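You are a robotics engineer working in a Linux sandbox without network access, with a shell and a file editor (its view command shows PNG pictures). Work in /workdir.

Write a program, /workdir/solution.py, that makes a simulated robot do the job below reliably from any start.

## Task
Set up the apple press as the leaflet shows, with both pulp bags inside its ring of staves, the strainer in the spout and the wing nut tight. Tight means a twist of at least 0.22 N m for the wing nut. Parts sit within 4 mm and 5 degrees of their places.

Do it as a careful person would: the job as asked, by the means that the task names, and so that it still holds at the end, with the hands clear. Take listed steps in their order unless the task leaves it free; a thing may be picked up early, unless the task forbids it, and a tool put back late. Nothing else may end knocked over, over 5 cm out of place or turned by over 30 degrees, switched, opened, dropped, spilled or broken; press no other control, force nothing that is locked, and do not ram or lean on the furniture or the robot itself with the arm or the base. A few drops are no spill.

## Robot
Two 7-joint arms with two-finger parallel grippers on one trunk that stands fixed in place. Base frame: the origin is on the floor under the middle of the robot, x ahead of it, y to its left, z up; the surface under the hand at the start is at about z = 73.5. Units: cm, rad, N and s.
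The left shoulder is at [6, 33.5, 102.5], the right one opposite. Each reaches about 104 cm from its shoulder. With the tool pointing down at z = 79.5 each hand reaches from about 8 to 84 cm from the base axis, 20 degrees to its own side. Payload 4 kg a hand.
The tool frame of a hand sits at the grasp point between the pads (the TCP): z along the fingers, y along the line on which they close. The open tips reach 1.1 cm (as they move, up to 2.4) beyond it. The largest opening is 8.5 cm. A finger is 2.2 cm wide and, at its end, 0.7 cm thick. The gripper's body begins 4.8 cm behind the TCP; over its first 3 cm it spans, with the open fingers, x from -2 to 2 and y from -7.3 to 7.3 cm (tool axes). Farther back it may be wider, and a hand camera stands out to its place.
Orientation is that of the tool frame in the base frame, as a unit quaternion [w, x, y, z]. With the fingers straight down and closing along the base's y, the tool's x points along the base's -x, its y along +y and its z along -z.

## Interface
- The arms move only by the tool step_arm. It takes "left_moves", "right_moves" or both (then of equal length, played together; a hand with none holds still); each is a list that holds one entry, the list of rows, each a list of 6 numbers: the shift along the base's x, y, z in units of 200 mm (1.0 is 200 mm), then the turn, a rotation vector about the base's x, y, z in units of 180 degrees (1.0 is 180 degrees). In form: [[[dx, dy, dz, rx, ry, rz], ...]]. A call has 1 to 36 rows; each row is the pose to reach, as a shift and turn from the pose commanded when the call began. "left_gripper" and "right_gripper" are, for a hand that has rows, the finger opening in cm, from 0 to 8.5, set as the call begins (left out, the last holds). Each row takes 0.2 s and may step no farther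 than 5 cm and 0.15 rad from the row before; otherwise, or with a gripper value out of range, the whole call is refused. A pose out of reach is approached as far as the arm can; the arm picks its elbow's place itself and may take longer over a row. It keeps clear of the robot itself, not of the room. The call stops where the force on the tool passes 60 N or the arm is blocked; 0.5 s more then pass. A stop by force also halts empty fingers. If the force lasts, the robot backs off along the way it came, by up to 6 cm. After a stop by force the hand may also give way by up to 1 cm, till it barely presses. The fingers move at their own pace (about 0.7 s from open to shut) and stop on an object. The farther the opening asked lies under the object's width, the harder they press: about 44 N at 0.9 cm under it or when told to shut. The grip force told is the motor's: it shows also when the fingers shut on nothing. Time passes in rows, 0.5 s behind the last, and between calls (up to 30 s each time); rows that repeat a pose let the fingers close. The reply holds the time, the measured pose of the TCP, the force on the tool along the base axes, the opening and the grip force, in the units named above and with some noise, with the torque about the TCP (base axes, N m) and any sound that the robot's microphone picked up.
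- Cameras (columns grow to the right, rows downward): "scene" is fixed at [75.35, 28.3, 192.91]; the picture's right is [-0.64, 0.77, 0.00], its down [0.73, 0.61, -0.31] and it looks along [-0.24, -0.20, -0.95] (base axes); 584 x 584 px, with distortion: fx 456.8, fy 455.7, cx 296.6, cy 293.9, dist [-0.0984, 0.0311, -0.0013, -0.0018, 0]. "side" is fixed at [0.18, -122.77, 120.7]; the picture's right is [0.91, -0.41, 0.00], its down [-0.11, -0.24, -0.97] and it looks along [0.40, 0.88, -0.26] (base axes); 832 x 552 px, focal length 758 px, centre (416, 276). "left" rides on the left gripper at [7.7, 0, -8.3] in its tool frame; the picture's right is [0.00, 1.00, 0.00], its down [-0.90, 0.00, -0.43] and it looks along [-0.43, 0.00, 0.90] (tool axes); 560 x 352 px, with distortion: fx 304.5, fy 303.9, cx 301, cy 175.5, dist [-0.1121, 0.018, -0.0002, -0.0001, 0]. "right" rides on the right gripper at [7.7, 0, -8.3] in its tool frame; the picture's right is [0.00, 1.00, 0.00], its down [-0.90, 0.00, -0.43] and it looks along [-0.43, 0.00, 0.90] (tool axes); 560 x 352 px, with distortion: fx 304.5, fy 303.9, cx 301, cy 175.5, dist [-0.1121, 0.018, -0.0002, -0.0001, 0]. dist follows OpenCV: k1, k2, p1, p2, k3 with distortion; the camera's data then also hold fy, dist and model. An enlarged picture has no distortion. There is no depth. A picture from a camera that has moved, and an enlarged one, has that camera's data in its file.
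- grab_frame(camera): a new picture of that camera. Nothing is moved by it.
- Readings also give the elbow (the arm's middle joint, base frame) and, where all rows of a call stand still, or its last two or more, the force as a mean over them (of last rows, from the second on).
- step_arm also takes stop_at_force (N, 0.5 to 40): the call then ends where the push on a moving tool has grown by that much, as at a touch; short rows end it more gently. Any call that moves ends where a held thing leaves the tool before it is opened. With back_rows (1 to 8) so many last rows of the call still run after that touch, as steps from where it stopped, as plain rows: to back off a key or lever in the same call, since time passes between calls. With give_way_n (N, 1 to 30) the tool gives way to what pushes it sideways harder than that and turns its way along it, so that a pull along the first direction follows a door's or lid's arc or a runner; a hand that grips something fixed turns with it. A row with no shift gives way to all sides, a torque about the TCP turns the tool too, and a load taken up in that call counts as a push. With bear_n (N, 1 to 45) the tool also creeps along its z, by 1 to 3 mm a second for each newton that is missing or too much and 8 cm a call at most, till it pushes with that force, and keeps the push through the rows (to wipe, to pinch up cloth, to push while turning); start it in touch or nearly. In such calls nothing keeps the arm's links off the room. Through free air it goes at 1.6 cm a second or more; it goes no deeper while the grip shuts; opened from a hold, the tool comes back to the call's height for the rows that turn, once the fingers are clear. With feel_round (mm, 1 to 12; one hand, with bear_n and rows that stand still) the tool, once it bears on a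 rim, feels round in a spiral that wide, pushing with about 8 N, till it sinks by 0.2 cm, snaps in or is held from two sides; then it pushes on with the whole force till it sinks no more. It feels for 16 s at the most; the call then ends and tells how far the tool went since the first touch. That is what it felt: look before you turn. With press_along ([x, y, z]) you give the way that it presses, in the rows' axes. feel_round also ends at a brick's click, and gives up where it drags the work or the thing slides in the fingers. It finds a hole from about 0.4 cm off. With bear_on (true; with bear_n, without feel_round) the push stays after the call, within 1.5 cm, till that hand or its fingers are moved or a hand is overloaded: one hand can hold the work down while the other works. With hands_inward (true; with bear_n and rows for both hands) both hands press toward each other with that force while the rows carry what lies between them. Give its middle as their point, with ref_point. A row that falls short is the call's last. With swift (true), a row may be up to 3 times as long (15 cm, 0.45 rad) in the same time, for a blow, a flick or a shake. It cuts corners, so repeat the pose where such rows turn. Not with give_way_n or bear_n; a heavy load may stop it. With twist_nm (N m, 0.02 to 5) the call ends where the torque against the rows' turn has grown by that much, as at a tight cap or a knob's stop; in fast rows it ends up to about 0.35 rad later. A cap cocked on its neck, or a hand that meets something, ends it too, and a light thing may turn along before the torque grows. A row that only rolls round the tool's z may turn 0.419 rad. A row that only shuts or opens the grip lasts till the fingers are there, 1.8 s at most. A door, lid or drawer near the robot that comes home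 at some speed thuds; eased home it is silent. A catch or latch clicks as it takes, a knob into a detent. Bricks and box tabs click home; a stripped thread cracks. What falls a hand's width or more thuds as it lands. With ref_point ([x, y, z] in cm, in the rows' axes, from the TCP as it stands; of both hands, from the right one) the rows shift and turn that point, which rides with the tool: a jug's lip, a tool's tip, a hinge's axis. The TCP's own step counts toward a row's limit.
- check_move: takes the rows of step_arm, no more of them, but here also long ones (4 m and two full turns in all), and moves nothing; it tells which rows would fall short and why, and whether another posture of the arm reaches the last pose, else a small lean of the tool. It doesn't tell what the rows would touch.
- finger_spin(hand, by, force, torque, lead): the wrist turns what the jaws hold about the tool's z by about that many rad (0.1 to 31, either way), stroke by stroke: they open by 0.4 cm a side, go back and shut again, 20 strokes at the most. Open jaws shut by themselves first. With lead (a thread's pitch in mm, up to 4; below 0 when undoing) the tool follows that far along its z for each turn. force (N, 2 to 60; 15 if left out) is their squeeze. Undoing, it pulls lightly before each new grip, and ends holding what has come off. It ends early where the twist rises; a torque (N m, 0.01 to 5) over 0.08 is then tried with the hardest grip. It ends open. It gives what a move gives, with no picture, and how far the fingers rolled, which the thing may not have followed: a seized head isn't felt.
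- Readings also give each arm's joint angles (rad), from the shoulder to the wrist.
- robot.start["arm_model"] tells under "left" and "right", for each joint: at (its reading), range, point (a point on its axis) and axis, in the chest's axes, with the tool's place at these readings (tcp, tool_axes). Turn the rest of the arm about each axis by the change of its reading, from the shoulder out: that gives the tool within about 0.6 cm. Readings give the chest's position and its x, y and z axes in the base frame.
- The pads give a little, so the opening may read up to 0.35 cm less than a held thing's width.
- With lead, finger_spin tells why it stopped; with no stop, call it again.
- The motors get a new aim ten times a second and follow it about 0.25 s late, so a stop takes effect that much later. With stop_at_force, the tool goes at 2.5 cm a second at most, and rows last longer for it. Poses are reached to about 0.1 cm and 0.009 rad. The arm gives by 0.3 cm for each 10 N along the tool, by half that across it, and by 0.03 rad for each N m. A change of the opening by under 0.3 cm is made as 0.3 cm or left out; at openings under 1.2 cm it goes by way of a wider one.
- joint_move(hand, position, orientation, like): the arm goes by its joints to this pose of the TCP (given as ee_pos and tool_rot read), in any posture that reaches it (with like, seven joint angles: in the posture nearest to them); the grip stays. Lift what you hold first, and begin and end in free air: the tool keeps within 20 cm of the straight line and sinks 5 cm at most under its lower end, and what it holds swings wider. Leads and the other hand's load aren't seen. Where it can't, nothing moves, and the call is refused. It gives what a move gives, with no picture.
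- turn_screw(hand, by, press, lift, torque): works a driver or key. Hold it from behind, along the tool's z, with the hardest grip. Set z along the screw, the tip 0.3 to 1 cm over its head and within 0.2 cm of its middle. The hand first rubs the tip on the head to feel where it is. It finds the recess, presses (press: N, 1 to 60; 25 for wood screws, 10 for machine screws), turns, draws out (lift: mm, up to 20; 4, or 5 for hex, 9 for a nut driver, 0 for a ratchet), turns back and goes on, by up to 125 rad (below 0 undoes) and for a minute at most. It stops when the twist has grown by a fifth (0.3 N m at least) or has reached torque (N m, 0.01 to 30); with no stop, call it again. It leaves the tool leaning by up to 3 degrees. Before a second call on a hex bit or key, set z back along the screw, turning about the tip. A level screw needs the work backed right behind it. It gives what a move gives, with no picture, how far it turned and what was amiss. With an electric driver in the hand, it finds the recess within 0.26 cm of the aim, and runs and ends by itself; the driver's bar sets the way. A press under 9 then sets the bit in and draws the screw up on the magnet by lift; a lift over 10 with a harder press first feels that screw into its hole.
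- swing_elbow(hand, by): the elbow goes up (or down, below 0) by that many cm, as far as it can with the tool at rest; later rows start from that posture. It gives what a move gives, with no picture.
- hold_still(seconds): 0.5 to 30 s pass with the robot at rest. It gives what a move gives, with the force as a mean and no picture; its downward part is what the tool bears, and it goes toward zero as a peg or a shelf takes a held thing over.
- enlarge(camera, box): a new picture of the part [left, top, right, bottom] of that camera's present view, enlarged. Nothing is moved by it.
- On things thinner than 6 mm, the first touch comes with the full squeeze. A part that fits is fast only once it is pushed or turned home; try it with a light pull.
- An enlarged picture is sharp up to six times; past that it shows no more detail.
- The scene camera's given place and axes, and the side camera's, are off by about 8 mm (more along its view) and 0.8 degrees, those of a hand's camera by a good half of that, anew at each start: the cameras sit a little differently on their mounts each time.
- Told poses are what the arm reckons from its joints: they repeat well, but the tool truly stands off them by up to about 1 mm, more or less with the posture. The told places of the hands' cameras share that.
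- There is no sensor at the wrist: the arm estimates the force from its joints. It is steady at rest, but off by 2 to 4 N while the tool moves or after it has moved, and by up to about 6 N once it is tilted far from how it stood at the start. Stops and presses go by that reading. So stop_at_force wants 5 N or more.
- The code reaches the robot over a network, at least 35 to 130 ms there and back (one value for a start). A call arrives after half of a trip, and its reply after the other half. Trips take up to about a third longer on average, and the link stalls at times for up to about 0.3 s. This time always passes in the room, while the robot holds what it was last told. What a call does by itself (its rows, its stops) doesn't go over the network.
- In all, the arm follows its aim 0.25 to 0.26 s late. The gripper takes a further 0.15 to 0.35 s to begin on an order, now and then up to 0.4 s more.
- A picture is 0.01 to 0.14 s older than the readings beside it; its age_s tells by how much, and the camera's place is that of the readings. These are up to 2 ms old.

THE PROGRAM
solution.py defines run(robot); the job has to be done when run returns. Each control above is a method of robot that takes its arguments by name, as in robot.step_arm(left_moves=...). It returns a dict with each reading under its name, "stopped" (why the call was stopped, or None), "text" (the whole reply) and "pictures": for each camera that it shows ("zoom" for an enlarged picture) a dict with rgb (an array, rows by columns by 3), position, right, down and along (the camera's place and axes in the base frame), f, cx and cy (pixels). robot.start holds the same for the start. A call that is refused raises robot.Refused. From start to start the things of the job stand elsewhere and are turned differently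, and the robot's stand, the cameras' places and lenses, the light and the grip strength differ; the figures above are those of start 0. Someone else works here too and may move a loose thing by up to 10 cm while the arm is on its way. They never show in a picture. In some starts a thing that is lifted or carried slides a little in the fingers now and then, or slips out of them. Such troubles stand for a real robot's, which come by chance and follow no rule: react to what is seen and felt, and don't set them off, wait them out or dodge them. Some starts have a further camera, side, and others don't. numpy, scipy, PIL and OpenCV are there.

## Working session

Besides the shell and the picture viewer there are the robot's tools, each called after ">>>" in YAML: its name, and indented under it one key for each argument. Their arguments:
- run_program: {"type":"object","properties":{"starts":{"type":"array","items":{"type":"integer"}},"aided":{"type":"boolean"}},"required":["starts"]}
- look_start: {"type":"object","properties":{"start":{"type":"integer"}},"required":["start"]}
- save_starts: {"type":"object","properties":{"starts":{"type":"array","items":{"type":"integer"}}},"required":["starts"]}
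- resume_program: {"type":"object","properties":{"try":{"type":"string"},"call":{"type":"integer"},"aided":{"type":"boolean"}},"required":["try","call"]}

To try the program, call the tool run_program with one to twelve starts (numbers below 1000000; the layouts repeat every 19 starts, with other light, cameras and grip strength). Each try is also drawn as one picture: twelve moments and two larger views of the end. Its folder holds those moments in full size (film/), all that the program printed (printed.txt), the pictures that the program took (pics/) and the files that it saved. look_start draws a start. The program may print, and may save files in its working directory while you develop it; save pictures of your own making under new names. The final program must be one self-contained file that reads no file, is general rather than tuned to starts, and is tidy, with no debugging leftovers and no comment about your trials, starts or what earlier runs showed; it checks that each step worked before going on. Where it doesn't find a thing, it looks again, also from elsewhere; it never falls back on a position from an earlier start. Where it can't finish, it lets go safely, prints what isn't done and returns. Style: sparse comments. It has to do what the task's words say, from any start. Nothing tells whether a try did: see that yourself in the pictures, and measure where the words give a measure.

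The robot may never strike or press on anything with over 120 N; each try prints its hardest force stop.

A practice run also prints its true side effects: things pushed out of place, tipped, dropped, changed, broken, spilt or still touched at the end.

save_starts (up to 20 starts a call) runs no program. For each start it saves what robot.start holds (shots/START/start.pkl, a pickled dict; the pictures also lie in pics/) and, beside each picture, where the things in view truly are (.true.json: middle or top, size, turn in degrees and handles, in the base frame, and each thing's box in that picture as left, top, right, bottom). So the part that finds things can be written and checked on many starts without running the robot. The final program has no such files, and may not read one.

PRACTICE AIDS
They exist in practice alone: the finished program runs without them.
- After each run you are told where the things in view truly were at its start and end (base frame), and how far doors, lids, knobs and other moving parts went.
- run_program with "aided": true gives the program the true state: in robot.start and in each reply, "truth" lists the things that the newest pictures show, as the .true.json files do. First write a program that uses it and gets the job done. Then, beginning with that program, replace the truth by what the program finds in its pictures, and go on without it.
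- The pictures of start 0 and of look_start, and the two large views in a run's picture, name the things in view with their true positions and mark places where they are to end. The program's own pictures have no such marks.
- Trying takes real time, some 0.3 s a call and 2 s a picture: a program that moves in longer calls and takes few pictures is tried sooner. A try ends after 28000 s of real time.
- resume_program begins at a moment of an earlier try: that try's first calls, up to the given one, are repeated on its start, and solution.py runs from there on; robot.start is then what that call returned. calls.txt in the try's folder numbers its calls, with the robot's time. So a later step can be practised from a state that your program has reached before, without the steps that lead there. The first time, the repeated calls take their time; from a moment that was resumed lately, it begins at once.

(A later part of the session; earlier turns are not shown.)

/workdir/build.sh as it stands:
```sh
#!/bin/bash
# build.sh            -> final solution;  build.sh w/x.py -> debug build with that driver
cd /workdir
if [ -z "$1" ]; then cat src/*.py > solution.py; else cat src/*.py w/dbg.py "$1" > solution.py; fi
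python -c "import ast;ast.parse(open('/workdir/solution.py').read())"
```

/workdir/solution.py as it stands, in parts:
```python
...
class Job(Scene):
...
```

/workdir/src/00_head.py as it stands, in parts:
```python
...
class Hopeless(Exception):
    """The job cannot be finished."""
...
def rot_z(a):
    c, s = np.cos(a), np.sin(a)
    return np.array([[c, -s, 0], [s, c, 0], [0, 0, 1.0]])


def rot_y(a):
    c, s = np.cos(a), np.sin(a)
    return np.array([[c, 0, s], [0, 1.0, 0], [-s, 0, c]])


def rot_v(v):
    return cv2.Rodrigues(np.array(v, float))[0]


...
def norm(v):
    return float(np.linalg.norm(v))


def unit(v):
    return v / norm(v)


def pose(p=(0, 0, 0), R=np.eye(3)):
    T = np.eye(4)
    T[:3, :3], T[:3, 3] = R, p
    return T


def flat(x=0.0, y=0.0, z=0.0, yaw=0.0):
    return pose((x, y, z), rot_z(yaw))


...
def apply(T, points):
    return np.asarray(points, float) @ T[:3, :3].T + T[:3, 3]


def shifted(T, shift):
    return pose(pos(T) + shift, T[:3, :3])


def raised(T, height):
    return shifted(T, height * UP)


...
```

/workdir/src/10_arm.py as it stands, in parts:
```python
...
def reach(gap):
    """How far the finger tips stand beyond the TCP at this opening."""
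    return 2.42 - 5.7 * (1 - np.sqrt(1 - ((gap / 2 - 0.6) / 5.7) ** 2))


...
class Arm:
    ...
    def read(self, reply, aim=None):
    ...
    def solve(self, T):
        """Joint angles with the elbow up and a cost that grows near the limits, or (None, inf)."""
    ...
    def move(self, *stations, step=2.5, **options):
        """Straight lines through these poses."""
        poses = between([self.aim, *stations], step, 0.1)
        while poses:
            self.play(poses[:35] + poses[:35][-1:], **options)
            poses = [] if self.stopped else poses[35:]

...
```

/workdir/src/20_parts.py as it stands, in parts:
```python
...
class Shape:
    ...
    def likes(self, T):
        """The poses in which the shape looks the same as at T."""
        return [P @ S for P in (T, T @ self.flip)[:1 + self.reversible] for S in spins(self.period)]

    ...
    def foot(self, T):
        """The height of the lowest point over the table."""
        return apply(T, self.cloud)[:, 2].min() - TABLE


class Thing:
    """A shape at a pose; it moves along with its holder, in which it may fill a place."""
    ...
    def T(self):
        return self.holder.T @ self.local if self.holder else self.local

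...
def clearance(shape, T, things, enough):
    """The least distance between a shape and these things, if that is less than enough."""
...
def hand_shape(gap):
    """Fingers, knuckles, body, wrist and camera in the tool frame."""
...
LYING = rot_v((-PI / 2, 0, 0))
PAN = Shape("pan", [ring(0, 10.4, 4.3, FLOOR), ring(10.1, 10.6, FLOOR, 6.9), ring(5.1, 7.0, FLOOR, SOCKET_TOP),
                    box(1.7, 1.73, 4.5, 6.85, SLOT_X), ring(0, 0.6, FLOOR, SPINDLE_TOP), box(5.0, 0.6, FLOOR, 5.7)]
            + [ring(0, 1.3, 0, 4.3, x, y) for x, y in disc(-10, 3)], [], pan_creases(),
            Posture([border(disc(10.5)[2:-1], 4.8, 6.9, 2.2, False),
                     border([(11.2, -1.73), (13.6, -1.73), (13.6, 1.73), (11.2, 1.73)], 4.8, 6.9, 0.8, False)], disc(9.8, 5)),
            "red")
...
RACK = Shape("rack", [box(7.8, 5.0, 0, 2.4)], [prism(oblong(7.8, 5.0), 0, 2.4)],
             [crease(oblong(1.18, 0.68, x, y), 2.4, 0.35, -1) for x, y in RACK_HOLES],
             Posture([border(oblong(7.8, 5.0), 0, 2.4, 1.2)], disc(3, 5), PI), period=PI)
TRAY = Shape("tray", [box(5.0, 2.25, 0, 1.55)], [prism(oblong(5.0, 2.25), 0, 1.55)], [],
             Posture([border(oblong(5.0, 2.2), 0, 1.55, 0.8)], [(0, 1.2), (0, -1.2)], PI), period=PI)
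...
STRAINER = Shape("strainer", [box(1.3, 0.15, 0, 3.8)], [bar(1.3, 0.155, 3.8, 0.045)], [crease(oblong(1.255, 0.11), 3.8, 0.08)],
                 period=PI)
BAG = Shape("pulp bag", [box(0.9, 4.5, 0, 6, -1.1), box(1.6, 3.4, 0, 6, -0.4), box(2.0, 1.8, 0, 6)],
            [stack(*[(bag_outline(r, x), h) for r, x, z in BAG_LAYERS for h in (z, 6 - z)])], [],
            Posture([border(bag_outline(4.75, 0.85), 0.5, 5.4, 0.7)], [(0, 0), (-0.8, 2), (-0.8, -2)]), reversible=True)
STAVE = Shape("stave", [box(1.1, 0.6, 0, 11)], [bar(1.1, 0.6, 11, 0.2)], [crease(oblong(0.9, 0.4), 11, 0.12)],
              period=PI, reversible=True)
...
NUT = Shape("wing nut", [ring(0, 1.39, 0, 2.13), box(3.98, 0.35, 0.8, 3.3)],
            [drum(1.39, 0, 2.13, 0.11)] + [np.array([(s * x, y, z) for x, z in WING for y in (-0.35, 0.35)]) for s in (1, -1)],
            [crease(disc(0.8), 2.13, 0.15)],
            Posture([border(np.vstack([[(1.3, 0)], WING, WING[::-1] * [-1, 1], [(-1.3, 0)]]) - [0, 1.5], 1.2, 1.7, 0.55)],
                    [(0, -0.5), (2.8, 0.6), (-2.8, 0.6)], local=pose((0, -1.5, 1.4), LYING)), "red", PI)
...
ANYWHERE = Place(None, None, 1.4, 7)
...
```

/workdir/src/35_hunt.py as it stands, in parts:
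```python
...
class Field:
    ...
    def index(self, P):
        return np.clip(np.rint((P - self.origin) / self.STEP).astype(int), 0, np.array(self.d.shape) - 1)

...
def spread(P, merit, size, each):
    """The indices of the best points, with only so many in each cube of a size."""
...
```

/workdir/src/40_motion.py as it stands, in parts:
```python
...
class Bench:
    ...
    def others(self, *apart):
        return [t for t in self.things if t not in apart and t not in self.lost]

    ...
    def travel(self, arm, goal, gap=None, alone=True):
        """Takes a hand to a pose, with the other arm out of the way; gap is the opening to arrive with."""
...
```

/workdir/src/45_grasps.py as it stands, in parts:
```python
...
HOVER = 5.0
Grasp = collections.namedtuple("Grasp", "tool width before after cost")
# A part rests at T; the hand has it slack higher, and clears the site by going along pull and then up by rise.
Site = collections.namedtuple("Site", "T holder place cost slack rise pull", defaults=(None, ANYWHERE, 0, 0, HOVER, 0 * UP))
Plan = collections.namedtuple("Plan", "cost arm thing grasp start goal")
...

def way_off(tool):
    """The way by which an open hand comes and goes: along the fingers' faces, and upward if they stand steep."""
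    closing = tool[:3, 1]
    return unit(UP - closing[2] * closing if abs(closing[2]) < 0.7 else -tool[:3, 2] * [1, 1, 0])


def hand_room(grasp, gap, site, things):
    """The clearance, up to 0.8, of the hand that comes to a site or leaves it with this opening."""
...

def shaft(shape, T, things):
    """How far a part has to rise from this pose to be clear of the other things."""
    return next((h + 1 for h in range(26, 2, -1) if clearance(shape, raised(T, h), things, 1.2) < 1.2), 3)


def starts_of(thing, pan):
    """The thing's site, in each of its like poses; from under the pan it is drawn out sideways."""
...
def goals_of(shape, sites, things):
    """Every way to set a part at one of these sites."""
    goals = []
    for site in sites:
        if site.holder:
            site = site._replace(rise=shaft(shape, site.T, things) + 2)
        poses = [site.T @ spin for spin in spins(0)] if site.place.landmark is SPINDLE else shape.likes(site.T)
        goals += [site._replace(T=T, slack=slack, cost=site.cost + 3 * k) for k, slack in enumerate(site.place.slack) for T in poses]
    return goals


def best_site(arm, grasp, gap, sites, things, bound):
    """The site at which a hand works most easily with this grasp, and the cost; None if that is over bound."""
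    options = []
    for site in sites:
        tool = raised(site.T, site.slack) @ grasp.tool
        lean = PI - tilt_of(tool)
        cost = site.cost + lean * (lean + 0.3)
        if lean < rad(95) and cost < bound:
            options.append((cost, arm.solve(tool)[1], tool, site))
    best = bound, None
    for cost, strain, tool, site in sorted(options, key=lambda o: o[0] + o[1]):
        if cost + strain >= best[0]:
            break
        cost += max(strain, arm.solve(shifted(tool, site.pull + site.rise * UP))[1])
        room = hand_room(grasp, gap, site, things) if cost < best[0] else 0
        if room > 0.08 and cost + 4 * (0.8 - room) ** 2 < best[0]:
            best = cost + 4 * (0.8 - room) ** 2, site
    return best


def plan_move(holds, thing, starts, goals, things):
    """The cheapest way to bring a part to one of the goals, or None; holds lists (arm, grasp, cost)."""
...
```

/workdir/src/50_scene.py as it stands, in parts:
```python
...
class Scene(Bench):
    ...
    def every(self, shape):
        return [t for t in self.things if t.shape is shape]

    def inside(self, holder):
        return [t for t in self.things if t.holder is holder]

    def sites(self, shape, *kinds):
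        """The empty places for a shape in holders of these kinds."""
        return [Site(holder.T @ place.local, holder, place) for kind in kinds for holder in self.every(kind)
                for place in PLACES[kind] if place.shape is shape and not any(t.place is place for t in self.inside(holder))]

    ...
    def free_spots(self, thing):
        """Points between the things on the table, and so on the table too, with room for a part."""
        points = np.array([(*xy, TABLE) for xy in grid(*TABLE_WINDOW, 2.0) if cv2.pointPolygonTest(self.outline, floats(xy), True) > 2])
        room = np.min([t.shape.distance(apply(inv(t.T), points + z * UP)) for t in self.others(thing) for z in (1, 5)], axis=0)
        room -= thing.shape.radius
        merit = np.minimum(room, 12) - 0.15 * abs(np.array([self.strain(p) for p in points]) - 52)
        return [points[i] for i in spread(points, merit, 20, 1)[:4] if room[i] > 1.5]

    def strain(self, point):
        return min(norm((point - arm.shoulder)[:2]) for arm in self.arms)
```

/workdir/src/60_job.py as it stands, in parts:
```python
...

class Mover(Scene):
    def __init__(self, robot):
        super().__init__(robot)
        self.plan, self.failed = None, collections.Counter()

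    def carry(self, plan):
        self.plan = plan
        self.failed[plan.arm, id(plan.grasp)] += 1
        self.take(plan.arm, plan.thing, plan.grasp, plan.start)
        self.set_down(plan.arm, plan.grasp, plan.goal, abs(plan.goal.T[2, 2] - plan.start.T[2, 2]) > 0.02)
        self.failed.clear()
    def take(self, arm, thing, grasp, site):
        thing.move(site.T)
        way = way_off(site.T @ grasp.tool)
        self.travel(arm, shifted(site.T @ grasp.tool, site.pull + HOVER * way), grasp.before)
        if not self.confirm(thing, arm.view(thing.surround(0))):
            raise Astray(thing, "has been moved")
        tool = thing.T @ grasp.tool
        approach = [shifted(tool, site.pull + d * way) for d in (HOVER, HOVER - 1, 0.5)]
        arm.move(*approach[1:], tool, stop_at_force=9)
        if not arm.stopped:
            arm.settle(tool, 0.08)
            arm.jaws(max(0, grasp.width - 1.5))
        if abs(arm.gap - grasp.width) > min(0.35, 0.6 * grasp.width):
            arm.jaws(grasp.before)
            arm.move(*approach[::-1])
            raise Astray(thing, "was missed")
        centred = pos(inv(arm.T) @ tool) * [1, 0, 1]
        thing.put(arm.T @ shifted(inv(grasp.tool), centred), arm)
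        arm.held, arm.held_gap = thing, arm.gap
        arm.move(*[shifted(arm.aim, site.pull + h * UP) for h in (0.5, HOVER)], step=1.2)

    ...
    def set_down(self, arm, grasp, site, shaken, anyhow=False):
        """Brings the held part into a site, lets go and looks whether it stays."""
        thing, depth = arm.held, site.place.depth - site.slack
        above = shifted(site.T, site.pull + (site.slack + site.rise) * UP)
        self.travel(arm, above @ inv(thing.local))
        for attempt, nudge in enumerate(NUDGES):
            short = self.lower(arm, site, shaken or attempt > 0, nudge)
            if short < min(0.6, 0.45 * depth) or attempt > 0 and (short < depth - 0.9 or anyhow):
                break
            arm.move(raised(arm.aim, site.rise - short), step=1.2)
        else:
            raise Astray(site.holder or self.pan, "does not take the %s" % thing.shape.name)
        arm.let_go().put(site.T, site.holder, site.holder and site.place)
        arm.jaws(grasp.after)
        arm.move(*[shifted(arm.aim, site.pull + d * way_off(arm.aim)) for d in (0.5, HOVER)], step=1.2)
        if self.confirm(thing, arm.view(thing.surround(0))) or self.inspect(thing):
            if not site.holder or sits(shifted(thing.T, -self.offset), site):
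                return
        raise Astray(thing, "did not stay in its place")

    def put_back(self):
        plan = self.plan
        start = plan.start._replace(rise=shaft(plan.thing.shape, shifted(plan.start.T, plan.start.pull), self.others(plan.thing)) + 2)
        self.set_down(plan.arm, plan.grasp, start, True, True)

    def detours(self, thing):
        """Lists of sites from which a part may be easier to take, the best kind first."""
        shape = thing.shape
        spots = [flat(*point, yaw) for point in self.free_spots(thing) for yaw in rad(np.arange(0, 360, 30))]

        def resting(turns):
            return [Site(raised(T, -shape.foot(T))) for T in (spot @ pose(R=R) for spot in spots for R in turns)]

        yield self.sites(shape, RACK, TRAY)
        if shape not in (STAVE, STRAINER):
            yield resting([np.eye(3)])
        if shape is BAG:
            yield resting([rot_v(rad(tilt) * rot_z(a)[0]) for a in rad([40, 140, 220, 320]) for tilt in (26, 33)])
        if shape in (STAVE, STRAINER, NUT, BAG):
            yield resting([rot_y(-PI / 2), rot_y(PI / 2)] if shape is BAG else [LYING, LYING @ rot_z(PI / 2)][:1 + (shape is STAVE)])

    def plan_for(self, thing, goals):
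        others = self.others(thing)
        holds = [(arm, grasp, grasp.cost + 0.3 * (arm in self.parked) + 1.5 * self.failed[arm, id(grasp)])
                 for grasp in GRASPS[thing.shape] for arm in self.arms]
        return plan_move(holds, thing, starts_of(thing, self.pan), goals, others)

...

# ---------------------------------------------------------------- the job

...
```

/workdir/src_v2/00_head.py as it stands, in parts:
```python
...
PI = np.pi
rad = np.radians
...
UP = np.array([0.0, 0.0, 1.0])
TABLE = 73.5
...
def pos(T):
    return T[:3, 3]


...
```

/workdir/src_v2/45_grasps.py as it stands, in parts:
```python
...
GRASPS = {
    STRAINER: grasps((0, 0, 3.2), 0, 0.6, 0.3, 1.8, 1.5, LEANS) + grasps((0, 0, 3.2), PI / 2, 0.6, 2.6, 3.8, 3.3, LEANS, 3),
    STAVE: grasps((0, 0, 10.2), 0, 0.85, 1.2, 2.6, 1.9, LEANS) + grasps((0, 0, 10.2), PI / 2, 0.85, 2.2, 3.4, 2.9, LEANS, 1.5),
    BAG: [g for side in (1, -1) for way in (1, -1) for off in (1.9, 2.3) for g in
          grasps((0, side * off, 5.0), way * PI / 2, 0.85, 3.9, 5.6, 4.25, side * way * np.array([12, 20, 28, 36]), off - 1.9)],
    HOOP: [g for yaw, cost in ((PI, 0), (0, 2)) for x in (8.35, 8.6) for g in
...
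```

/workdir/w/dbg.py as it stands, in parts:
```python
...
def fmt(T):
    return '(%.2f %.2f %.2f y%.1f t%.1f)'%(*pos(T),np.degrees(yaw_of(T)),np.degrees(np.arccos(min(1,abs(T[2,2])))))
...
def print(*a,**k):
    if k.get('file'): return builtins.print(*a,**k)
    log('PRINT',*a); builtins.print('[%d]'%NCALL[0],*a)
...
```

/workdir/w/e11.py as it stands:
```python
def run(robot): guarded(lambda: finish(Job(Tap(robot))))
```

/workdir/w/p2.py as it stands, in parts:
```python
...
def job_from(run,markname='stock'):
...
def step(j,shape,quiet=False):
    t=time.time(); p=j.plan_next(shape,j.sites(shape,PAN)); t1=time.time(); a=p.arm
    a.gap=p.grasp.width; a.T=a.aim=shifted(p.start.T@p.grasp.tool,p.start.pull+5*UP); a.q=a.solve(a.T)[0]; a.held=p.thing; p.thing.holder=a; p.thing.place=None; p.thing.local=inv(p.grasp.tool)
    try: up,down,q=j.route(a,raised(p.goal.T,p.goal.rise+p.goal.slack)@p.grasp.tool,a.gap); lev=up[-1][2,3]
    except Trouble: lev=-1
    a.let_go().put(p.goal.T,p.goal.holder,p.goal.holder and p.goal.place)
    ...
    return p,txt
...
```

```bash
cd /workdir/w; for r in 39 40 41 43 44 45 46 47 48 49; do echo -n "$r: "; timeout 100 python p2.py "019*$r" 2>&1 | grep -v '^stave . c[01]' | sed 's/ lean / /; s/ lev.*//; s/ pan//' | cut -c1-60 | tr '\n' '|'; echo; done
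```

```text
39: strai l c0.4 w2.6 10>10|pulp  l c3.1 w3.9 20>20|pulp  l c0.2 w3.9 12>12 table|hoop r c0.3 w1.4 0>0|plate l c0.8 w3.2 0>0|block r c0.2 w4.8 10>10|washe l c1.9 w3.2 0>0 slack|wing  l c2.4 w8.0 20>70|
40: strai l c0.1 w2.6 0>0|pulp  r c1.6 w3.9 20>20|pulp  l c2.3 w3.9 12>12|hoop r c0.3 w1.4 0>0|plate l c0.8 w3.2 0>0|block l c0.2 w4.8 10>10|washe r c1.5 w3.2 0>0 slack|wing  l c2.4 w8.0 20>70|
41: strai l c0.0 w2.6 0>0|pulp  l c1.6 w3.9 20>20|pulp  l c2.1 w3.9 20>20|hoop r c0.3 w1.4 0>0|plate l c0.8 w3.2 0>0|block r c0.2 w4.8 10>10|washe l c1.7 w3.2 0>0 slack|wing  l c2.4 w8.0 20>70|
43: strai r c0.4 w2.6 10>10|pulp  l c1.6 w3.9 20>20|pulp  l c2.1 w3.9 20>20|hoop r c0.3 w1.4 0>0|plate l c0.8 w3.2 0>0|block r c0.0 w4.8 0>0|washe r c1.5 w3.2 0>0 slack|wing  r c2.4 w8.0 20>70|
44: strai r c0.4 w2.6 10>10|pulp  l c1.6 w3.9 20>20|pulp  l c3.2 w3.9 20>20|hoop r c0.3 w1.4 0>0|plate l c0.8 w3.2 0>0|block r c0.2 w4.8 10>10|washe r c1.5 w3.2 0>0 slack|wing  r c2.4 w8.0 20>70|
45: strai l c0.0 w2.6 0>0|pulp  l c1.6 w3.9 20>20|pulp  l c2.3 w3.9 12>12|stave l c2.3 w1.2 40>40|hoop r c1.1 w1.4 10>10|plate l c1.1 w3.2 10>10|block r c0.5 w4.8 20>20|washe l c2.4 w3.2 10>10 slack|wing  l c2.4 w8.0 20>70|
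46: strai r c0.0 w2.6 0>0|pulp  r c2.1 w3.9 28>28|pulp  l c2.1 w3.9 20>20|hoop r c0.3 w1.4 0>0|plate l c0.8 w3.2 0>0|block l c0.0 w4.8 0>0|washe r c1.5 w3.2 0>0 slack|wing  l c2.5 w8.0 20>70|
47: strai l c0.0 w2.6 0>0|pulp  l c1.6 w3.9 20>20|pulp  l c2.9 w3.9 12>12|hoop r c0.3 w1.4 0>0|plate l c1.0 w3.2 10>10|block r c0.2 w4.8 10>10|washe r c1.8 w3.2 0>0 slack|wing  l c3.0 w8.0 0>90|
48: strai l c0.5 w2.6 10>10|pulp  l c1.6 w3.9 20>20|pulp  l c2.2 w3.9 20>20|hoop r c0.3 w1.4 0>0|plate l c0.8 w3.2 0>0|block r c0.1 w4.8 0>0|washe r c2.2 w3.2 0>0 slack|wing  r c2.4 w8.0 20>70|
49: strai l c0.4 w2.6 10>10|pulp  l c1.6 w3.9 20>20|pulp  l c2.1 w3.9 20>20|hoop r c0.4 w1.4 0>0|plate l c0.8 w3.2 0>0|block l c0.0 w4.8 0>0|washe l c1.5 w3.2 0>0 slack|wing  r c2.4 w8.0 20>70|
```

```bash
cd /workdir/w; cat > k9.py <<'E'
from p2 import *
j=job_from('019*39'); step(j,STRAINER); p,_=step(j,BAG); builtins.print(fmt(j.pan.T),[fmt(t.T) for t in j.every(BAG)])
th=[t for t in j.every(BAG) if not t.holder][0]; o=j.others(th); goals=goals_of(BAG,j.sites(BAG,PAN),o); st=starts_of(th,j.pan)
for k,g in enumerate(GRASPS[BAG][:46]):
  for a in j.arms:
    c1,s=best_site(a,g,g.before,st,o,30)
    if s: builtins.print(k,a.side,'%.1f'%c1,[('%.1f %.1f %.2f'%(a.solve(s.T@g.tool)[1],a.solve(raised(s.T@g.tool,s.rise))[1],hand_room(g,g.after,s,o))) for s in goals[:1]],goals[0].rise)
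E
python k9.py
```

```text
(56.85 8.30 73.50 y-179.1 t0.0) ['(56.80 11.15 78.50 y90.9 t0.0)', '(74.34 44.74 73.50 y99.1 t0.0)']
0 left 0.1 ['0.0 inf -0.05'] 18
1 left 0.2 ['0.5 inf -0.02'] 18
2 left 0.4 ['inf inf -0.07'] 18
3 left 0.7 ['inf inf -0.09'] 18
4 left 0.1 ['0.0 inf 0.16'] 18
5 left 0.2 ['0.7 inf 0.24'] 18
6 left 0.4 ['inf inf 0.24'] 18
7 left 0.7 ['inf inf 0.24'] 18
8 left 0.3 ['0.0 inf -0.05'] 18
9 left 0.3 ['0.5 inf -0.02'] 18
10 left 0.4 ['inf inf -0.07'] 18
11 left 0.7 ['inf inf -0.09'] 18
12 left 0.3 ['0.0 inf 0.16'] 18
13 left 0.3 ['0.7 inf 0.24'] 18
14 left 0.4 ['inf inf 0.24'] 18
15 left 0.7 ['inf inf 0.24'] 18
32 left 0.2 ['0.0 0.0 -1.03'] 18
34 left 0.1 ['0.0 0.9 -1.05'] 18
36 left 0.2 ['0.0 inf -0.53'] 18
38 left 0.5 ['inf inf -0.50'] 18
39 left 1.6 ['0.0 0.0 -1.03'] 18
40 left 0.4 ['0.0 0.9 -1.05'] 18
42 left 0.3 ['0.0 inf -0.53'] 18
44 left 0.5 ['inf inf -0.50'] 18
```

```bash
cd /workdir/w; cat > k9.py <<'E'
from p2 import *
j=job_from('019*39'); step(j,STRAINER); p,_=step(j,BAG); builtins.print(fmt(j.pan.T),[fmt(t.T) for t in j.every(BAG)])
th=[t for t in j.every(BAG) if not t.holder][0]; o=j.others(th); goals=goals_of(BAG,j.sites(BAG,PAN),o); st=starts_of(th,j.pan)
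for k,g in list(enumerate(GRASPS[BAG]))[16:32]:
  for a in j.arms:
    builtins.print(k,a.side,[('%.1f %.1f %.1f %.2f'%(a.solve(s.T@g.tool)[1],a.solve(raised(s.T@g.tool,s.rise))[1],a.solve(raised(s.T@g.tool,7))[1],hand_room(g,g.after,s,o))) for s in goals[:1]],goals[0].rise)
E
python k9.py
```

```text
(56.85 8.30 73.50 y-179.1 t0.0) ['(56.80 11.15 78.50 y90.9 t0.0)', '(74.34 44.74 73.50 y99.1 t0.0)']
16 left ['0.0 0.0 0.0 -0.05'] 18
16 right ['0.0 0.0 0.0 -0.05'] 18
17 left ['0.0 0.0 0.0 -0.02'] 18
17 right ['0.0 0.0 0.0 -0.02'] 18
18 left ['0.0 0.0 0.0 -0.07'] 18
18 right ['0.0 0.0 0.0 -0.07'] 18
19 left ['0.0 0.0 0.0 -0.09'] 18
19 right ['0.0 0.0 0.0 -0.09'] 18
20 left ['0.0 0.0 0.0 0.16'] 18
20 right ['0.0 0.0 0.0 0.16'] 18
21 left ['0.0 0.0 0.0 0.24'] 18
21 right ['0.0 0.0 0.0 0.24'] 18
22 left ['0.0 0.0 0.0 0.24'] 18
22 right ['0.0 0.0 0.0 0.24'] 18
23 left ['0.0 0.0 0.0 0.24'] 18
23 right ['0.0 0.0 0.0 0.24'] 18
24 left ['0.0 0.0 0.0 -0.05'] 18
24 right ['0.0 0.0 0.0 -0.05'] 18
25 left ['0.0 0.0 0.0 -0.02'] 18
25 right ['0.0 0.0 0.0 -0.02'] 18
26 left ['0.0 0.0 0.0 -0.07'] 18
26 right ['0.0 0.0 0.0 -0.07'] 18
27 left ['0.0 0.0 0.0 -0.09'] 18
27 right ['0.0 0.0 0.0 -0.09'] 18
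28 left ['0.0 0.0 0.0 0.16'] 18
28 right ['0.0 0.0 0.0 0.16'] 18
29 left ['0.0 0.0 0.0 0.24'] 18
29 right ['0.0 0.0 0.0 0.24'] 18
30 left ['0.0 0.0 0.0 0.24'] 18
30 right ['0.0 0.0 0.0 0.24'] 18
31 left ['0.0 0.0 0.0 0.24'] 18
31 right ['0.0 0.0 0.0 0.24'] 18
```

```bash
cd /workdir/w; cat > k9.py <<'E'
from p2 import *
j=job_from('019*39'); step(j,STRAINER); p,_=step(j,BAG); p,_=step(j,BAG); builtins.print(fmt(j.pan.T),[fmt(t.T) for t in j.every(BAG)])
th=[t for t in j.every(BAG) if not t.holder][0]; o=j.others(th); goals=goals_of(BAG,j.sites(BAG,PAN),o); st=starts_of(th,j.pan)
builtins.print(j.free_spots(th))
for k,g in list(enumerate(GRASPS[BAG]))[20:32:3]:
  for a in j.arms:
    builtins.print(k,a.side,[('%.1f %.1f %.2f'%(a.solve(s.T@g.tool)[1],a.solve(raised(s.T@g.tool,s.rise))[1],hand_room(g,g.before,s,o))) for s in st[:1]])
E
python k9.py
```

```text
(56.85 8.30 73.50 y-179.1 t0.0) ['(56.80 11.15 78.50 y90.9 t0.0)', '(74.00 26.00 73.50 y30.0 t0.0)']
[array([74. , 26. , 73.5]), array([72. , 42. , 73.5]), array([38. ,  0. , 73.5]), array([38. , -2. , 73.5])]
20 left ['inf inf 0.80']
20 right ['inf inf 0.80']
23 left ['inf inf 0.80']
23 right ['inf inf 0.80']
26 left ['inf inf 0.80']
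26 right ['inf inf 0.80']
29 left ['inf inf 0.80']
29 right ['inf inf 0.80']
```

```bash
cd /workdir; python - <<'E'
p='src/45_grasps.py'; s=open(p).read()
a=s.index('def way_off'); b=s.index('def shaft')
s=s[:a]+'''def ways_off(tool):
    """The ways by which an open hand may come and go: up along the fingers' faces, or backward."""
    closing, ahead = tool[:3, 1], tool[:3, 2]
    return [unit(UP - closing[2] * closing), -ahead] if abs(closing[2]) < 0.7 else [unit(-ahead * [1, 1, 0])]


def hand_room(grasp, gap, site, things):
    """The clearance, up to 0.8, of a hand that opens so wide at a site, and its best way off."""
    tool = raised(site.T, site.slack) @ grasp.tool

    def least_along(opening, shifts, least):
        for shift in shifts:
            if least > 0:
                T = shifted(tool, shift) @ flat(z=reach(grasp.width) - reach(opening))
                least = clearance(hand_shape(opening), T, things, least)
        return least

    over_table = apply(tool @ flat(z=reach(grasp.width) - reach(gap)), hand_shape(gap).cloud)[:, 2].min() - TABLE
    room = least_along(gap, [0 * UP], min(0.8, over_table + 0.15))
    room = least_along(grasp.width, [site.pull + h * UP for h in (0.5, 2, 4, 7)], room)
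    return max(((least_along(gap, np.outer((1.5, 3, HOVER, 8), way), room) - 0.03 * k, way)
                for k, way in enumerate(ways_off(tool))), key=lambda o: o[0])


'''+s[b:]
s=s.replace('''# A part rests at T; the hand has it slack higher, and clears the site by going along pull and then up by rise.
Site = collections.namedtuple("Site", "T holder place cost slack rise pull", defaults=(None, ANYWHERE, 0, 0, HOVER, 0 * UP))''',
'''# A part rests at T; the hand has it slack higher. It clears the site along pull and then up by rise, the open hand along way.
Site = collections.namedtuple("Site", "T holder place cost slack rise pull way", defaults=(None, ANYWHERE, 0, 0, HOVER, 0 * UP, UP))''')
s=s.replace('''    return next((h + 1 for h in range(26, 2, -1) if clearance(shape, raised(T, h), things, 1.2) < 1.2), 3)''','''    return next((h + 1 for h in range(26, 5, -1) if clearance(shape, raised(T, h), things, 1.2) < 1.2), 6)''')
s=s.replace("rise=shaft(shape, site.T, things) + 2)","rise=shaft(shape, site.T, things))")
s=s.replace('''        room = hand_room(grasp, gap, site, things) if cost < best[0] else 0
        if room > 0.08 and cost + 4 * (0.8 - room) ** 2 < best[0]:
            best = cost + 4 * (0.8 - room) ** 2, site
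''','''        if cost < best[0]:
            room, way = hand_room(grasp, gap, site, things)
            if room > 0.08 and cost + 4 * (0.8 - room) ** 2 < best[0]:
                best = cost + 4 * (0.8 - room) ** 2, site._replace(way=way)
''')
open(p,'w').write(s)

p='src/60_job.py'; s=open(p).read()
s=s.replace('''        way = way_off(site.T @ grasp.tool)
        self.travel(arm, shifted(site.T @ grasp.tool, site.pull + HOVER * way), grasp.before)
''','''        self.travel(arm, shifted(site.T @ grasp.tool, HOVER * site.way), grasp.before)
''')
s=s.replace('''        approach = [shifted(tool, site.pull + d * way) for d in (HOVER, HOVER - 1, 0.5)]
        arm.move(*approach[1:], tool, stop_at_force=9)
''','''        arm.move(shifted(tool, (HOVER - 1) * site.way), tool, stop_at_force=9)
''')
s=s.replace("            arm.move(*approach[::-1])\n","            arm.move(shifted(tool, HOVER * site.way))\n")
s=s.replace("        arm.move(*[shifted(arm.aim, site.pull + d * way_off(arm.aim)) for d in (0.5, HOVER)], step=1.2)\n","        arm.move(shifted(arm.aim, HOVER * site.way), step=1.2)\n")
s=s.replace("self.others(plan.thing)) + 2)","self.others(plan.thing)))")
a=s.index('    def detours'); b=s.index('# ---------------------------------------------------------------- the job')
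s=s[:a]+'''    def plan_for(self, thing, goals, T=None):
        """The best plan for a part as it lies, or as it would at T."""
        holds = [(arm, grasp, grasp.cost + 0.3 * (arm in self.parked) + 1.5 * self.failed[arm, id(grasp)])
                 for grasp in GRASPS[thing.shape] for arm in self.arms]
        starts = starts_of(thing if T is None else Thing(thing.shape, T), self.pan)
        return plan_move(holds, thing, starts, goals, self.others(thing))

    def detour(self, thing, goals):
        """A plan that sets a part up where it can be taken to a goal, or else lays it where there is room."""
        shape, others = thing.shape, self.others(thing)
        spots = [flat(*point, yaw) for point in self.free_spots(thing) for yaw in rad(np.arange(0, 360, 30))]

        def resting(turns):
            return [Site(raised(T, -shape.foot(T))) for T in (spot @ pose(R=R) for spot in spots for R in turns)]

        upright = resting([np.eye(3)]) if shape not in (STAVE, STRAINER) else []
        for sites in (self.sites(shape, RACK, TRAY), upright):
            for _ in range(15):
                plan = self.plan_for(thing, goals_of(shape, sites, others))
                if not plan:
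                    break
                if self.plan_for(thing, goals, plan.goal.T):
                    return plan
                sites = [site for site in sites if not any(np.allclose(T, plan.goal.T) for T in shape.likes(site.T))]
        for turns in RESTS.get(shape, ()):
            plan = self.plan_for(thing, goals_of(shape, resting(turns), others))
            if plan:
                return plan
        return None

    def plan_next(self, shape, seats):
        """The best way to bring on a part of this shape: strays first, far seats and far staves before near ones."""
        parts = sorted((t for t in self.every(shape) if t.holder is not self.pan), key=lambda t: -self.strain(t.middle))
        seats = sorted(seats, key=lambda seat: -self.strain(pos(seat.T)))
        for group in ([t for t in parts if not t.holder], [t for t in parts if t.holder]):
            strays = [t for t in self.inside(None) if t not in group and t is not self.pan]
            free = [seat for seat in seats if group and clearance(shape, seat.T, strays, 0.2) > 0.1]
            goals = goals_of(shape, [seat._replace(cost=min(1.5 * k, 3)) for k, seat in enumerate(free)], self.others(*group[:1]))
            plans = {}
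            for thing in group:
                source = thing.holder or thing
                plans[source] = plans.get(source) or self.plan_for(thing, goals)
            plan = min(filter(None, plans.values()), key=lambda plan: plan.cost, default=None)
            for thing in group:
                plan = plan or self.detour(thing, goals)
            if plan:
                return plan
        raise Hopeless("there is no way to bring the %s to its place" % shape.name)


'''+s[b:]
s=s.replace('''

class Mover(Scene):''','''
# How a part is left on the table for a new grasp; a lying bag is let go on its edge, to tip upright.
RESTS = {STAVE: [[LYING, LYING @ rot_z(PI / 2)]], STRAINER: [[LYING]], NUT: [[LYING]],
         BAG: [[rot_v(rad(tilt) * rot_z(a)[0]) for a in rad([40, 140, 220, 320]) for tilt in (26, 33)],
               [rot_y(-PI / 2), rot_y(PI / 2)]]}


class Mover(Scene):''')
open(p,'w').write(s)
p='src/50_scene.py'; s=open(p).read()
s=s.replace('''        return [points[i] for i in spread(points, merit, 20, 1)[:4] if room[i] > 1.5]
''','''        spots = []
        for i in np.argsort(-merit):
            if room[i] > 1.5 and all(norm(points[i] - spot) > 14 for spot in spots):
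                spots.append(points[i])
        return spots[:4]
''')
open(p,'w').write(s)
E
cd w; for r in 38 39 40 41 43 44 45 46 47 48 49; do echo -n "$r: "; timeout 100 python p2.py "019*$r" 2>&1 | grep -v '^stave . c[01]' | sed 's/ lean / /; s/ lev.*//; s/ pan//' | cut -c1-60 | tr '\n' '|'; echo; done
```

```text
38: strai r c0.0 w2.6 0>0|pulp  r c1.6 w3.9 20>20|pulp  l c2.1 w3.9 20>20|hoop r c0.4 w1.4 0>0|plate l c0.8 w3.2 0>0|block l c0.0 w4.8 0>0|washe r c1.5 w3.2 0>0 slack|wing  l c2.4 w8.0 20>70|
39: strai l c0.4 w2.6 10>10|pulp  l c3.1 w3.9 20>20|pulp  l c5.2 w3.9 12>12|hoop r c0.4 w1.4 0>0|plate l c0.8 w3.2 0>0|block r c0.2 w4.8 10>10|washe l c1.9 w3.2 0>0 slack|wing  l c2.4 w8.0 20>70|
40: strai l c0.1 w2.6 0>0|pulp  l c1.6 w3.9 20>20|pulp  l c2.1 w3.9 20>20|hoop r c0.4 w1.4 0>0|plate l c0.8 w3.2 0>0|block l c0.2 w4.8 10>10|washe r c1.5 w3.2 0>0 slack|wing  l c2.4 w8.0 20>70|
41: strai l c0.0 w2.6 0>0|pulp  l c1.6 w3.9 20>20|pulp  l c2.1 w3.9 20>20|hoop r c0.5 w1.4 0>0|plate l c0.8 w3.2 0>0|block r c0.2 w4.8 10>10|washe l c1.7 w3.2 0>0 slack|wing  l c2.4 w8.0 20>70|
43: strai r c0.4 w2.6 10>10|pulp  l c1.6 w3.9 20>20|pulp  l c2.1 w3.9 20>20|hoop r c0.4 w1.4 0>0|plate l c0.8 w3.2 0>0|block r c0.0 w4.8 0>0|washe r c1.5 w3.2 0>0 slack|wing  r c2.4 w8.0 20>70|
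44: strai r c0.4 w2.6 10>10|pulp  l c1.6 w3.9 20>20|pulp  l c2.9 w3.9 12>12|hoop r c0.4 w1.4 0>0|plate l c0.8 w3.2 0>0|block r c0.2 w4.8 10>10|washe r c1.5 w3.2 0>0 slack|wing  r c2.4 w8.0 20>70|
45: strai l c0.0 w2.6 0>0|pulp  l c1.6 w3.9 20>20|pulp  l c2.3 w3.9 12>12|stave l c2.3 w1.2 40>40|hoop r c1.3 w1.4 10>10|plate l c1.0 w3.2 10>10|block r c0.5 w4.8 20>20|washe l c2.5 w3.2 10>10 slack|wing  l c2.4 w8.0 20>70|
46: strai r c0.0 w2.6 0>0|pulp  r c2.1 w3.9 28>28|pulp  l c2.1 w3.9 20>20|hoop r c0.4 w1.4 0>0|plate l c0.8 w3.2 0>0|block l c0.0 w4.8 0>0|washe r c1.5 w3.2 0>0 slack|wing  l c2.5 w8.0 20>70|
47: strai l c0.0 w2.6 0>0|pulp  l c1.6 w3.9 20>20|pulp  l c2.9 w3.9 12>12|hoop r c0.4 w1.4 0>0|plate l c1.0 w3.2 10>10|block r c0.2 w4.8 0>0|washe r c2.0 w3.2 0>0 slack|wing  l c3.0 w8.0 0>90|
48: strai l c0.5 w2.6 10>10|pulp  l c1.6 w3.9 20>20|pulp  l c2.2 w3.9 20>20|hoop r c0.4 w1.4 0>0|plate l c0.8 w3.2 0>0|block r c0.0 w4.8 0>0|washe r c2.3 w3.2 0>0 slack|wing  r c2.4 w8.0 20>70|
49: strai l c0.4 w2.6 10>10|pulp  l c1.6 w3.9 20>20|pulp  l c2.1 w3.9 20>20|hoop r c0.6 w1.4 0>0|plate l c0.8 w3.2 0>0|block l c0.0 w4.8 0>0|washe l c1.5 w3.2 0>0 slack|wing  r c2.4 w8.0 20>70|
```

```bash
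cd /workdir; ./build.sh w/e11.py; python -m pyflakes solution.py 2>/dev/null | head
```

```text
(no output)
```

>>> run_program:
  starts: [20,42]

```text
start 20: the program ran to its end; ended at 494 s after 402 calls; force stops 0; side effects: bp strainer is still touched; picture: runs/020_start20/film.png
truly, at the start (base frame, cm): apple press pan middle [55.6, 8.3, 83.4], turned -89.0 degrees; beech stave middle [49.2, 37.0, 79.6], turned -10.0 degrees; beech stave middle [54.5, 36.1, 79.6], turned -10.0 degrees; beech stave middle [59.8, 35.2, 79.6], turned -10.0 degrees; beech stave middle [48.3, 31.9, 79.6], turned -10.0 degrees; beech stave middle [53.6, 31.0, 79.6], turned -10.0 degrees; beech stave middle [59.0, 30.1, 79.6], turned -10.0 degrees; beech stave middle [46.8, -8.7, 79.6], turned -5.0 degrees; beech stave middle [52.2, -9.2, 79.6], turned -5.0 degrees; beech stave middle [57.5, -9.6, 79.6], turned -5.0 degrees; beech stave middle [46.4, -13.9, 79.6], turned -5.0 degrees; beech stave middle [51.7, -14.3, 79.6], turned -5.0 degrees; beech stave middle [57.1, -14.8, 79.6], turned -5.0 degrees; apple pulp bag middle [74.3, 44.7, 76.5], turned 99.0 degrees; apple pulp bag middle [77.5, 31.7, 76.5], turned 54.0 degrees; spout strainer middle [37.0, 34.1, 75.8], turned -78.0 degrees
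truly, at the end (base frame, cm): apple press pan middle [55.6, 8.3, 83.4], turned -89.0 degrees; beech stave middle [49.2, 37.0, 79.6], turned -10.0 degrees; beech stave middle [54.5, 36.1, 79.6], turned -10.0 degrees; beech stave middle [59.8, 35.2, 79.6], turned -10.0 degrees; beech stave middle [48.3, 31.9, 79.6], turned -10.0 degrees; beech stave middle [53.6, 31.0, 79.6], turned -10.0 degrees; beech stave middle [59.0, 30.1, 79.6], turned -10.0 degrees; beech stave middle [46.8, -8.7, 79.6], turned -5.0 degrees; beech stave middle [52.2, -9.2, 79.6], turned -5.0 degrees; beech stave middle [57.5, -9.6, 79.6], turned -5.0 degrees; beech stave middle [46.4, -13.9, 79.6], turned -5.0 degrees; beech stave middle [51.7, -14.3, 79.6], turned -5.0 degrees; beech stave middle [57.1, -14.8, 79.6], turned -5.0 degrees; apple pulp bag middle [74.3, 44.7, 76.5], turned 99.0 degrees; apple pulp bag middle [77.5, 31.7, 76.5], turned 54.0 degrees; spout strainer middle [29.7, 53.9, 106.9], turned 90.0 degrees
uble: the tray has been moved
[175] Trouble: the tray has been moved
[179] Trouble: the tray has been moved
[183] Trouble: the tray has been moved
[187] Trouble: the tray has been moved
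[191] Trouble: the tray has been moved
[195] Trouble: the tray has been moved
[199] Trouble: the tray has been moved
[203] Trouble: the tray has been moved
[207] Trouble: the tray has been moved
[211] Trouble: the tray has been moved
[215] Trouble: the tray has been moved
[219] Trouble: the tray has been moved
[223] Trouble: the tray has been moved
[227] Trouble: the tray has been moved
[231] Trouble: the tray has been moved
[235] Trouble: the tray has been moved
[239] Trouble: the tray has been moved
[243] Trouble: the tray has been moved
[247] Trouble: the tray has been moved
[251] Trouble: the tray has been moved
[255] Trouble: the tray has been moved
[259] Trouble: the tray has been moved
[263] Trouble: the tray has been moved
[267] Trouble: the tray has been moved
[271] Trouble: the tray has been moved
[275] Trouble: the tray has been moved
[279] Trouble: the tray has been moved
[283] Trouble: the tray has been moved
[287] Trouble: the tray has been moved
[291] Trouble: the tray has been moved
[295] Trouble: the tray has been moved
[299] Trouble: the tray has been moved
[303] Trouble: the tray has been moved
[307] Trouble: the tray has been moved
[311] Trouble: the tray has been moved
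[315] Trouble: the tray has been moved
[319] Trouble: the tray has been moved
[323] Trouble: the tray has been moved
[327] Trouble: the tray has been moved
[331] Trouble: the tray has been moved
[335] Trouble: the tray has been moved
[339] Trouble: the tray has been moved
[343] Trouble: the tray has been moved
[347] Trouble: the tray has been moved
[351] Trouble: the tray has been moved
[355] Trouble: the tray has been moved
[359] Trouble: the tray has been moved
[363] Trouble: the tray has been moved
[367] Trouble: the tray has been moved
[371] Trouble: the tray has been moved
[375] Trouble: the tray has been moved
[379] Trouble: the tray has been moved
[383] Trouble: the tray has been moved
[387] Trouble: the tray has been moved
[391] Trouble: the tray has been moved
[395] Trouble: the tray has been moved
[395] Stopped: too much has gone wrong
[401] ['1 x strainer not in place', '2 x pulp bag not in place', '12 x stave not in place', '1 x hoop not in place', '1 x plate not in place', '1 x block not in place', '1 x washer not in place', '1 x wing nut not in place', 'wing nut not tight']

start 42: the program ran to its end; ended at 346 s after 142 calls; force stops 0; side effects: none; picture: runs/020_start42/film.png
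truly, at the start (base frame, cm): apple press pan middle [50.0, 12.5, 83.4], turned -91.0 degrees; beech stave middle [52.6, 37.2, 79.6], turned 21.0 degrees; beech stave middle [57.7, 39.1, 79.6], turned 21.0 degrees; beech stave middle [62.7, 41.0, 79.6], turned 21.0 degrees; beech stave middle [54.5, 32.3, 79.6], turned 21.0 degrees; beech stave middle [59.5, 34.2, 79.6], turned 21.0 degrees; beech stave middle [64.6, 36.1, 79.6], turned 21.0 degrees; beech stave middle [51.1, -2.8, 79.6], turned -1.0 degrees; beech stave middle [56.5, -2.8, 79.6], turned -1.0 degrees; beech stave middle [61.9, -2.9, 79.6], turned -1.0 degrees; beech stave middle [51.0, -8.0, 79.6], turned -1.0 degrees; beech stave middle [56.4, -8.0, 79.6], turned -1.0 degrees; beech stave middle [61.8, -8.1, 79.6], turned -1.0 degrees; apple pulp bag middle [35.8, 51.4, 76.5], turned 0.0 degrees; apple pulp bag middle [41.0, 63.9, 76.5], turned 38.0 degrees; spout strainer middle [42.7, 34.4, 75.8], turned -100.0 degrees
truly, at the end (base frame, cm): apple press pan middle [50.0, 12.5, 83.4], turned -91.0 degrees; beech stave middle [52.6, 37.2, 79.6], turned 21.0 degrees; beech stave middle [57.7, 39.1, 79.6], turned 21.0 degrees; beech stave middle [62.7, 41.0, 79.6], turned 21.0 degrees; beech stave middle [54.5, 32.3, 79.6], turned 21.0 degrees; beech stave middle [59.5, 34.2, 79.6], turned 21.0 degrees; beech stave middle [64.6, 36.1, 79.6], turned 21.0 degrees; beech stave middle [51.1, -2.8, 79.6], turned -1.0 degrees; beech stave middle [56.5, -2.8, 79.6], turned -1.0 degrees; beech stave middle [61.9, -2.9, 79.6], turned -1.0 degrees; beech stave middle [51.0, -8.0, 79.6], turned -1.0 degrees; beech stave middle [56.4, -8.0, 79.6], turned -1.0 degrees; beech stave middle [61.8, -8.1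, 79.6], turned -1.0 degrees; apple pulp bag middle [51.5, 15.3, 81.5], turned 86.0 degrees; apple pulp bag middle [51.2, 9.4, 81.5], turned -90.0 degrees; spout strainer middle [39.2, 12.6, 80.4], turned 89.0 degrees
[120] Trouble: the pulp bag did not stay in its place
[140] Stopped: there is no way to bring the pulp bag to its place
[141] ['1 x pulp bag not in place', '12 x stave not in place', '1 x hoop not in place', '1 x plate not in place', '1 x block not in place', '1 x washer not in place', '1 x wing nut not in place', 'wing nut not tight']
```

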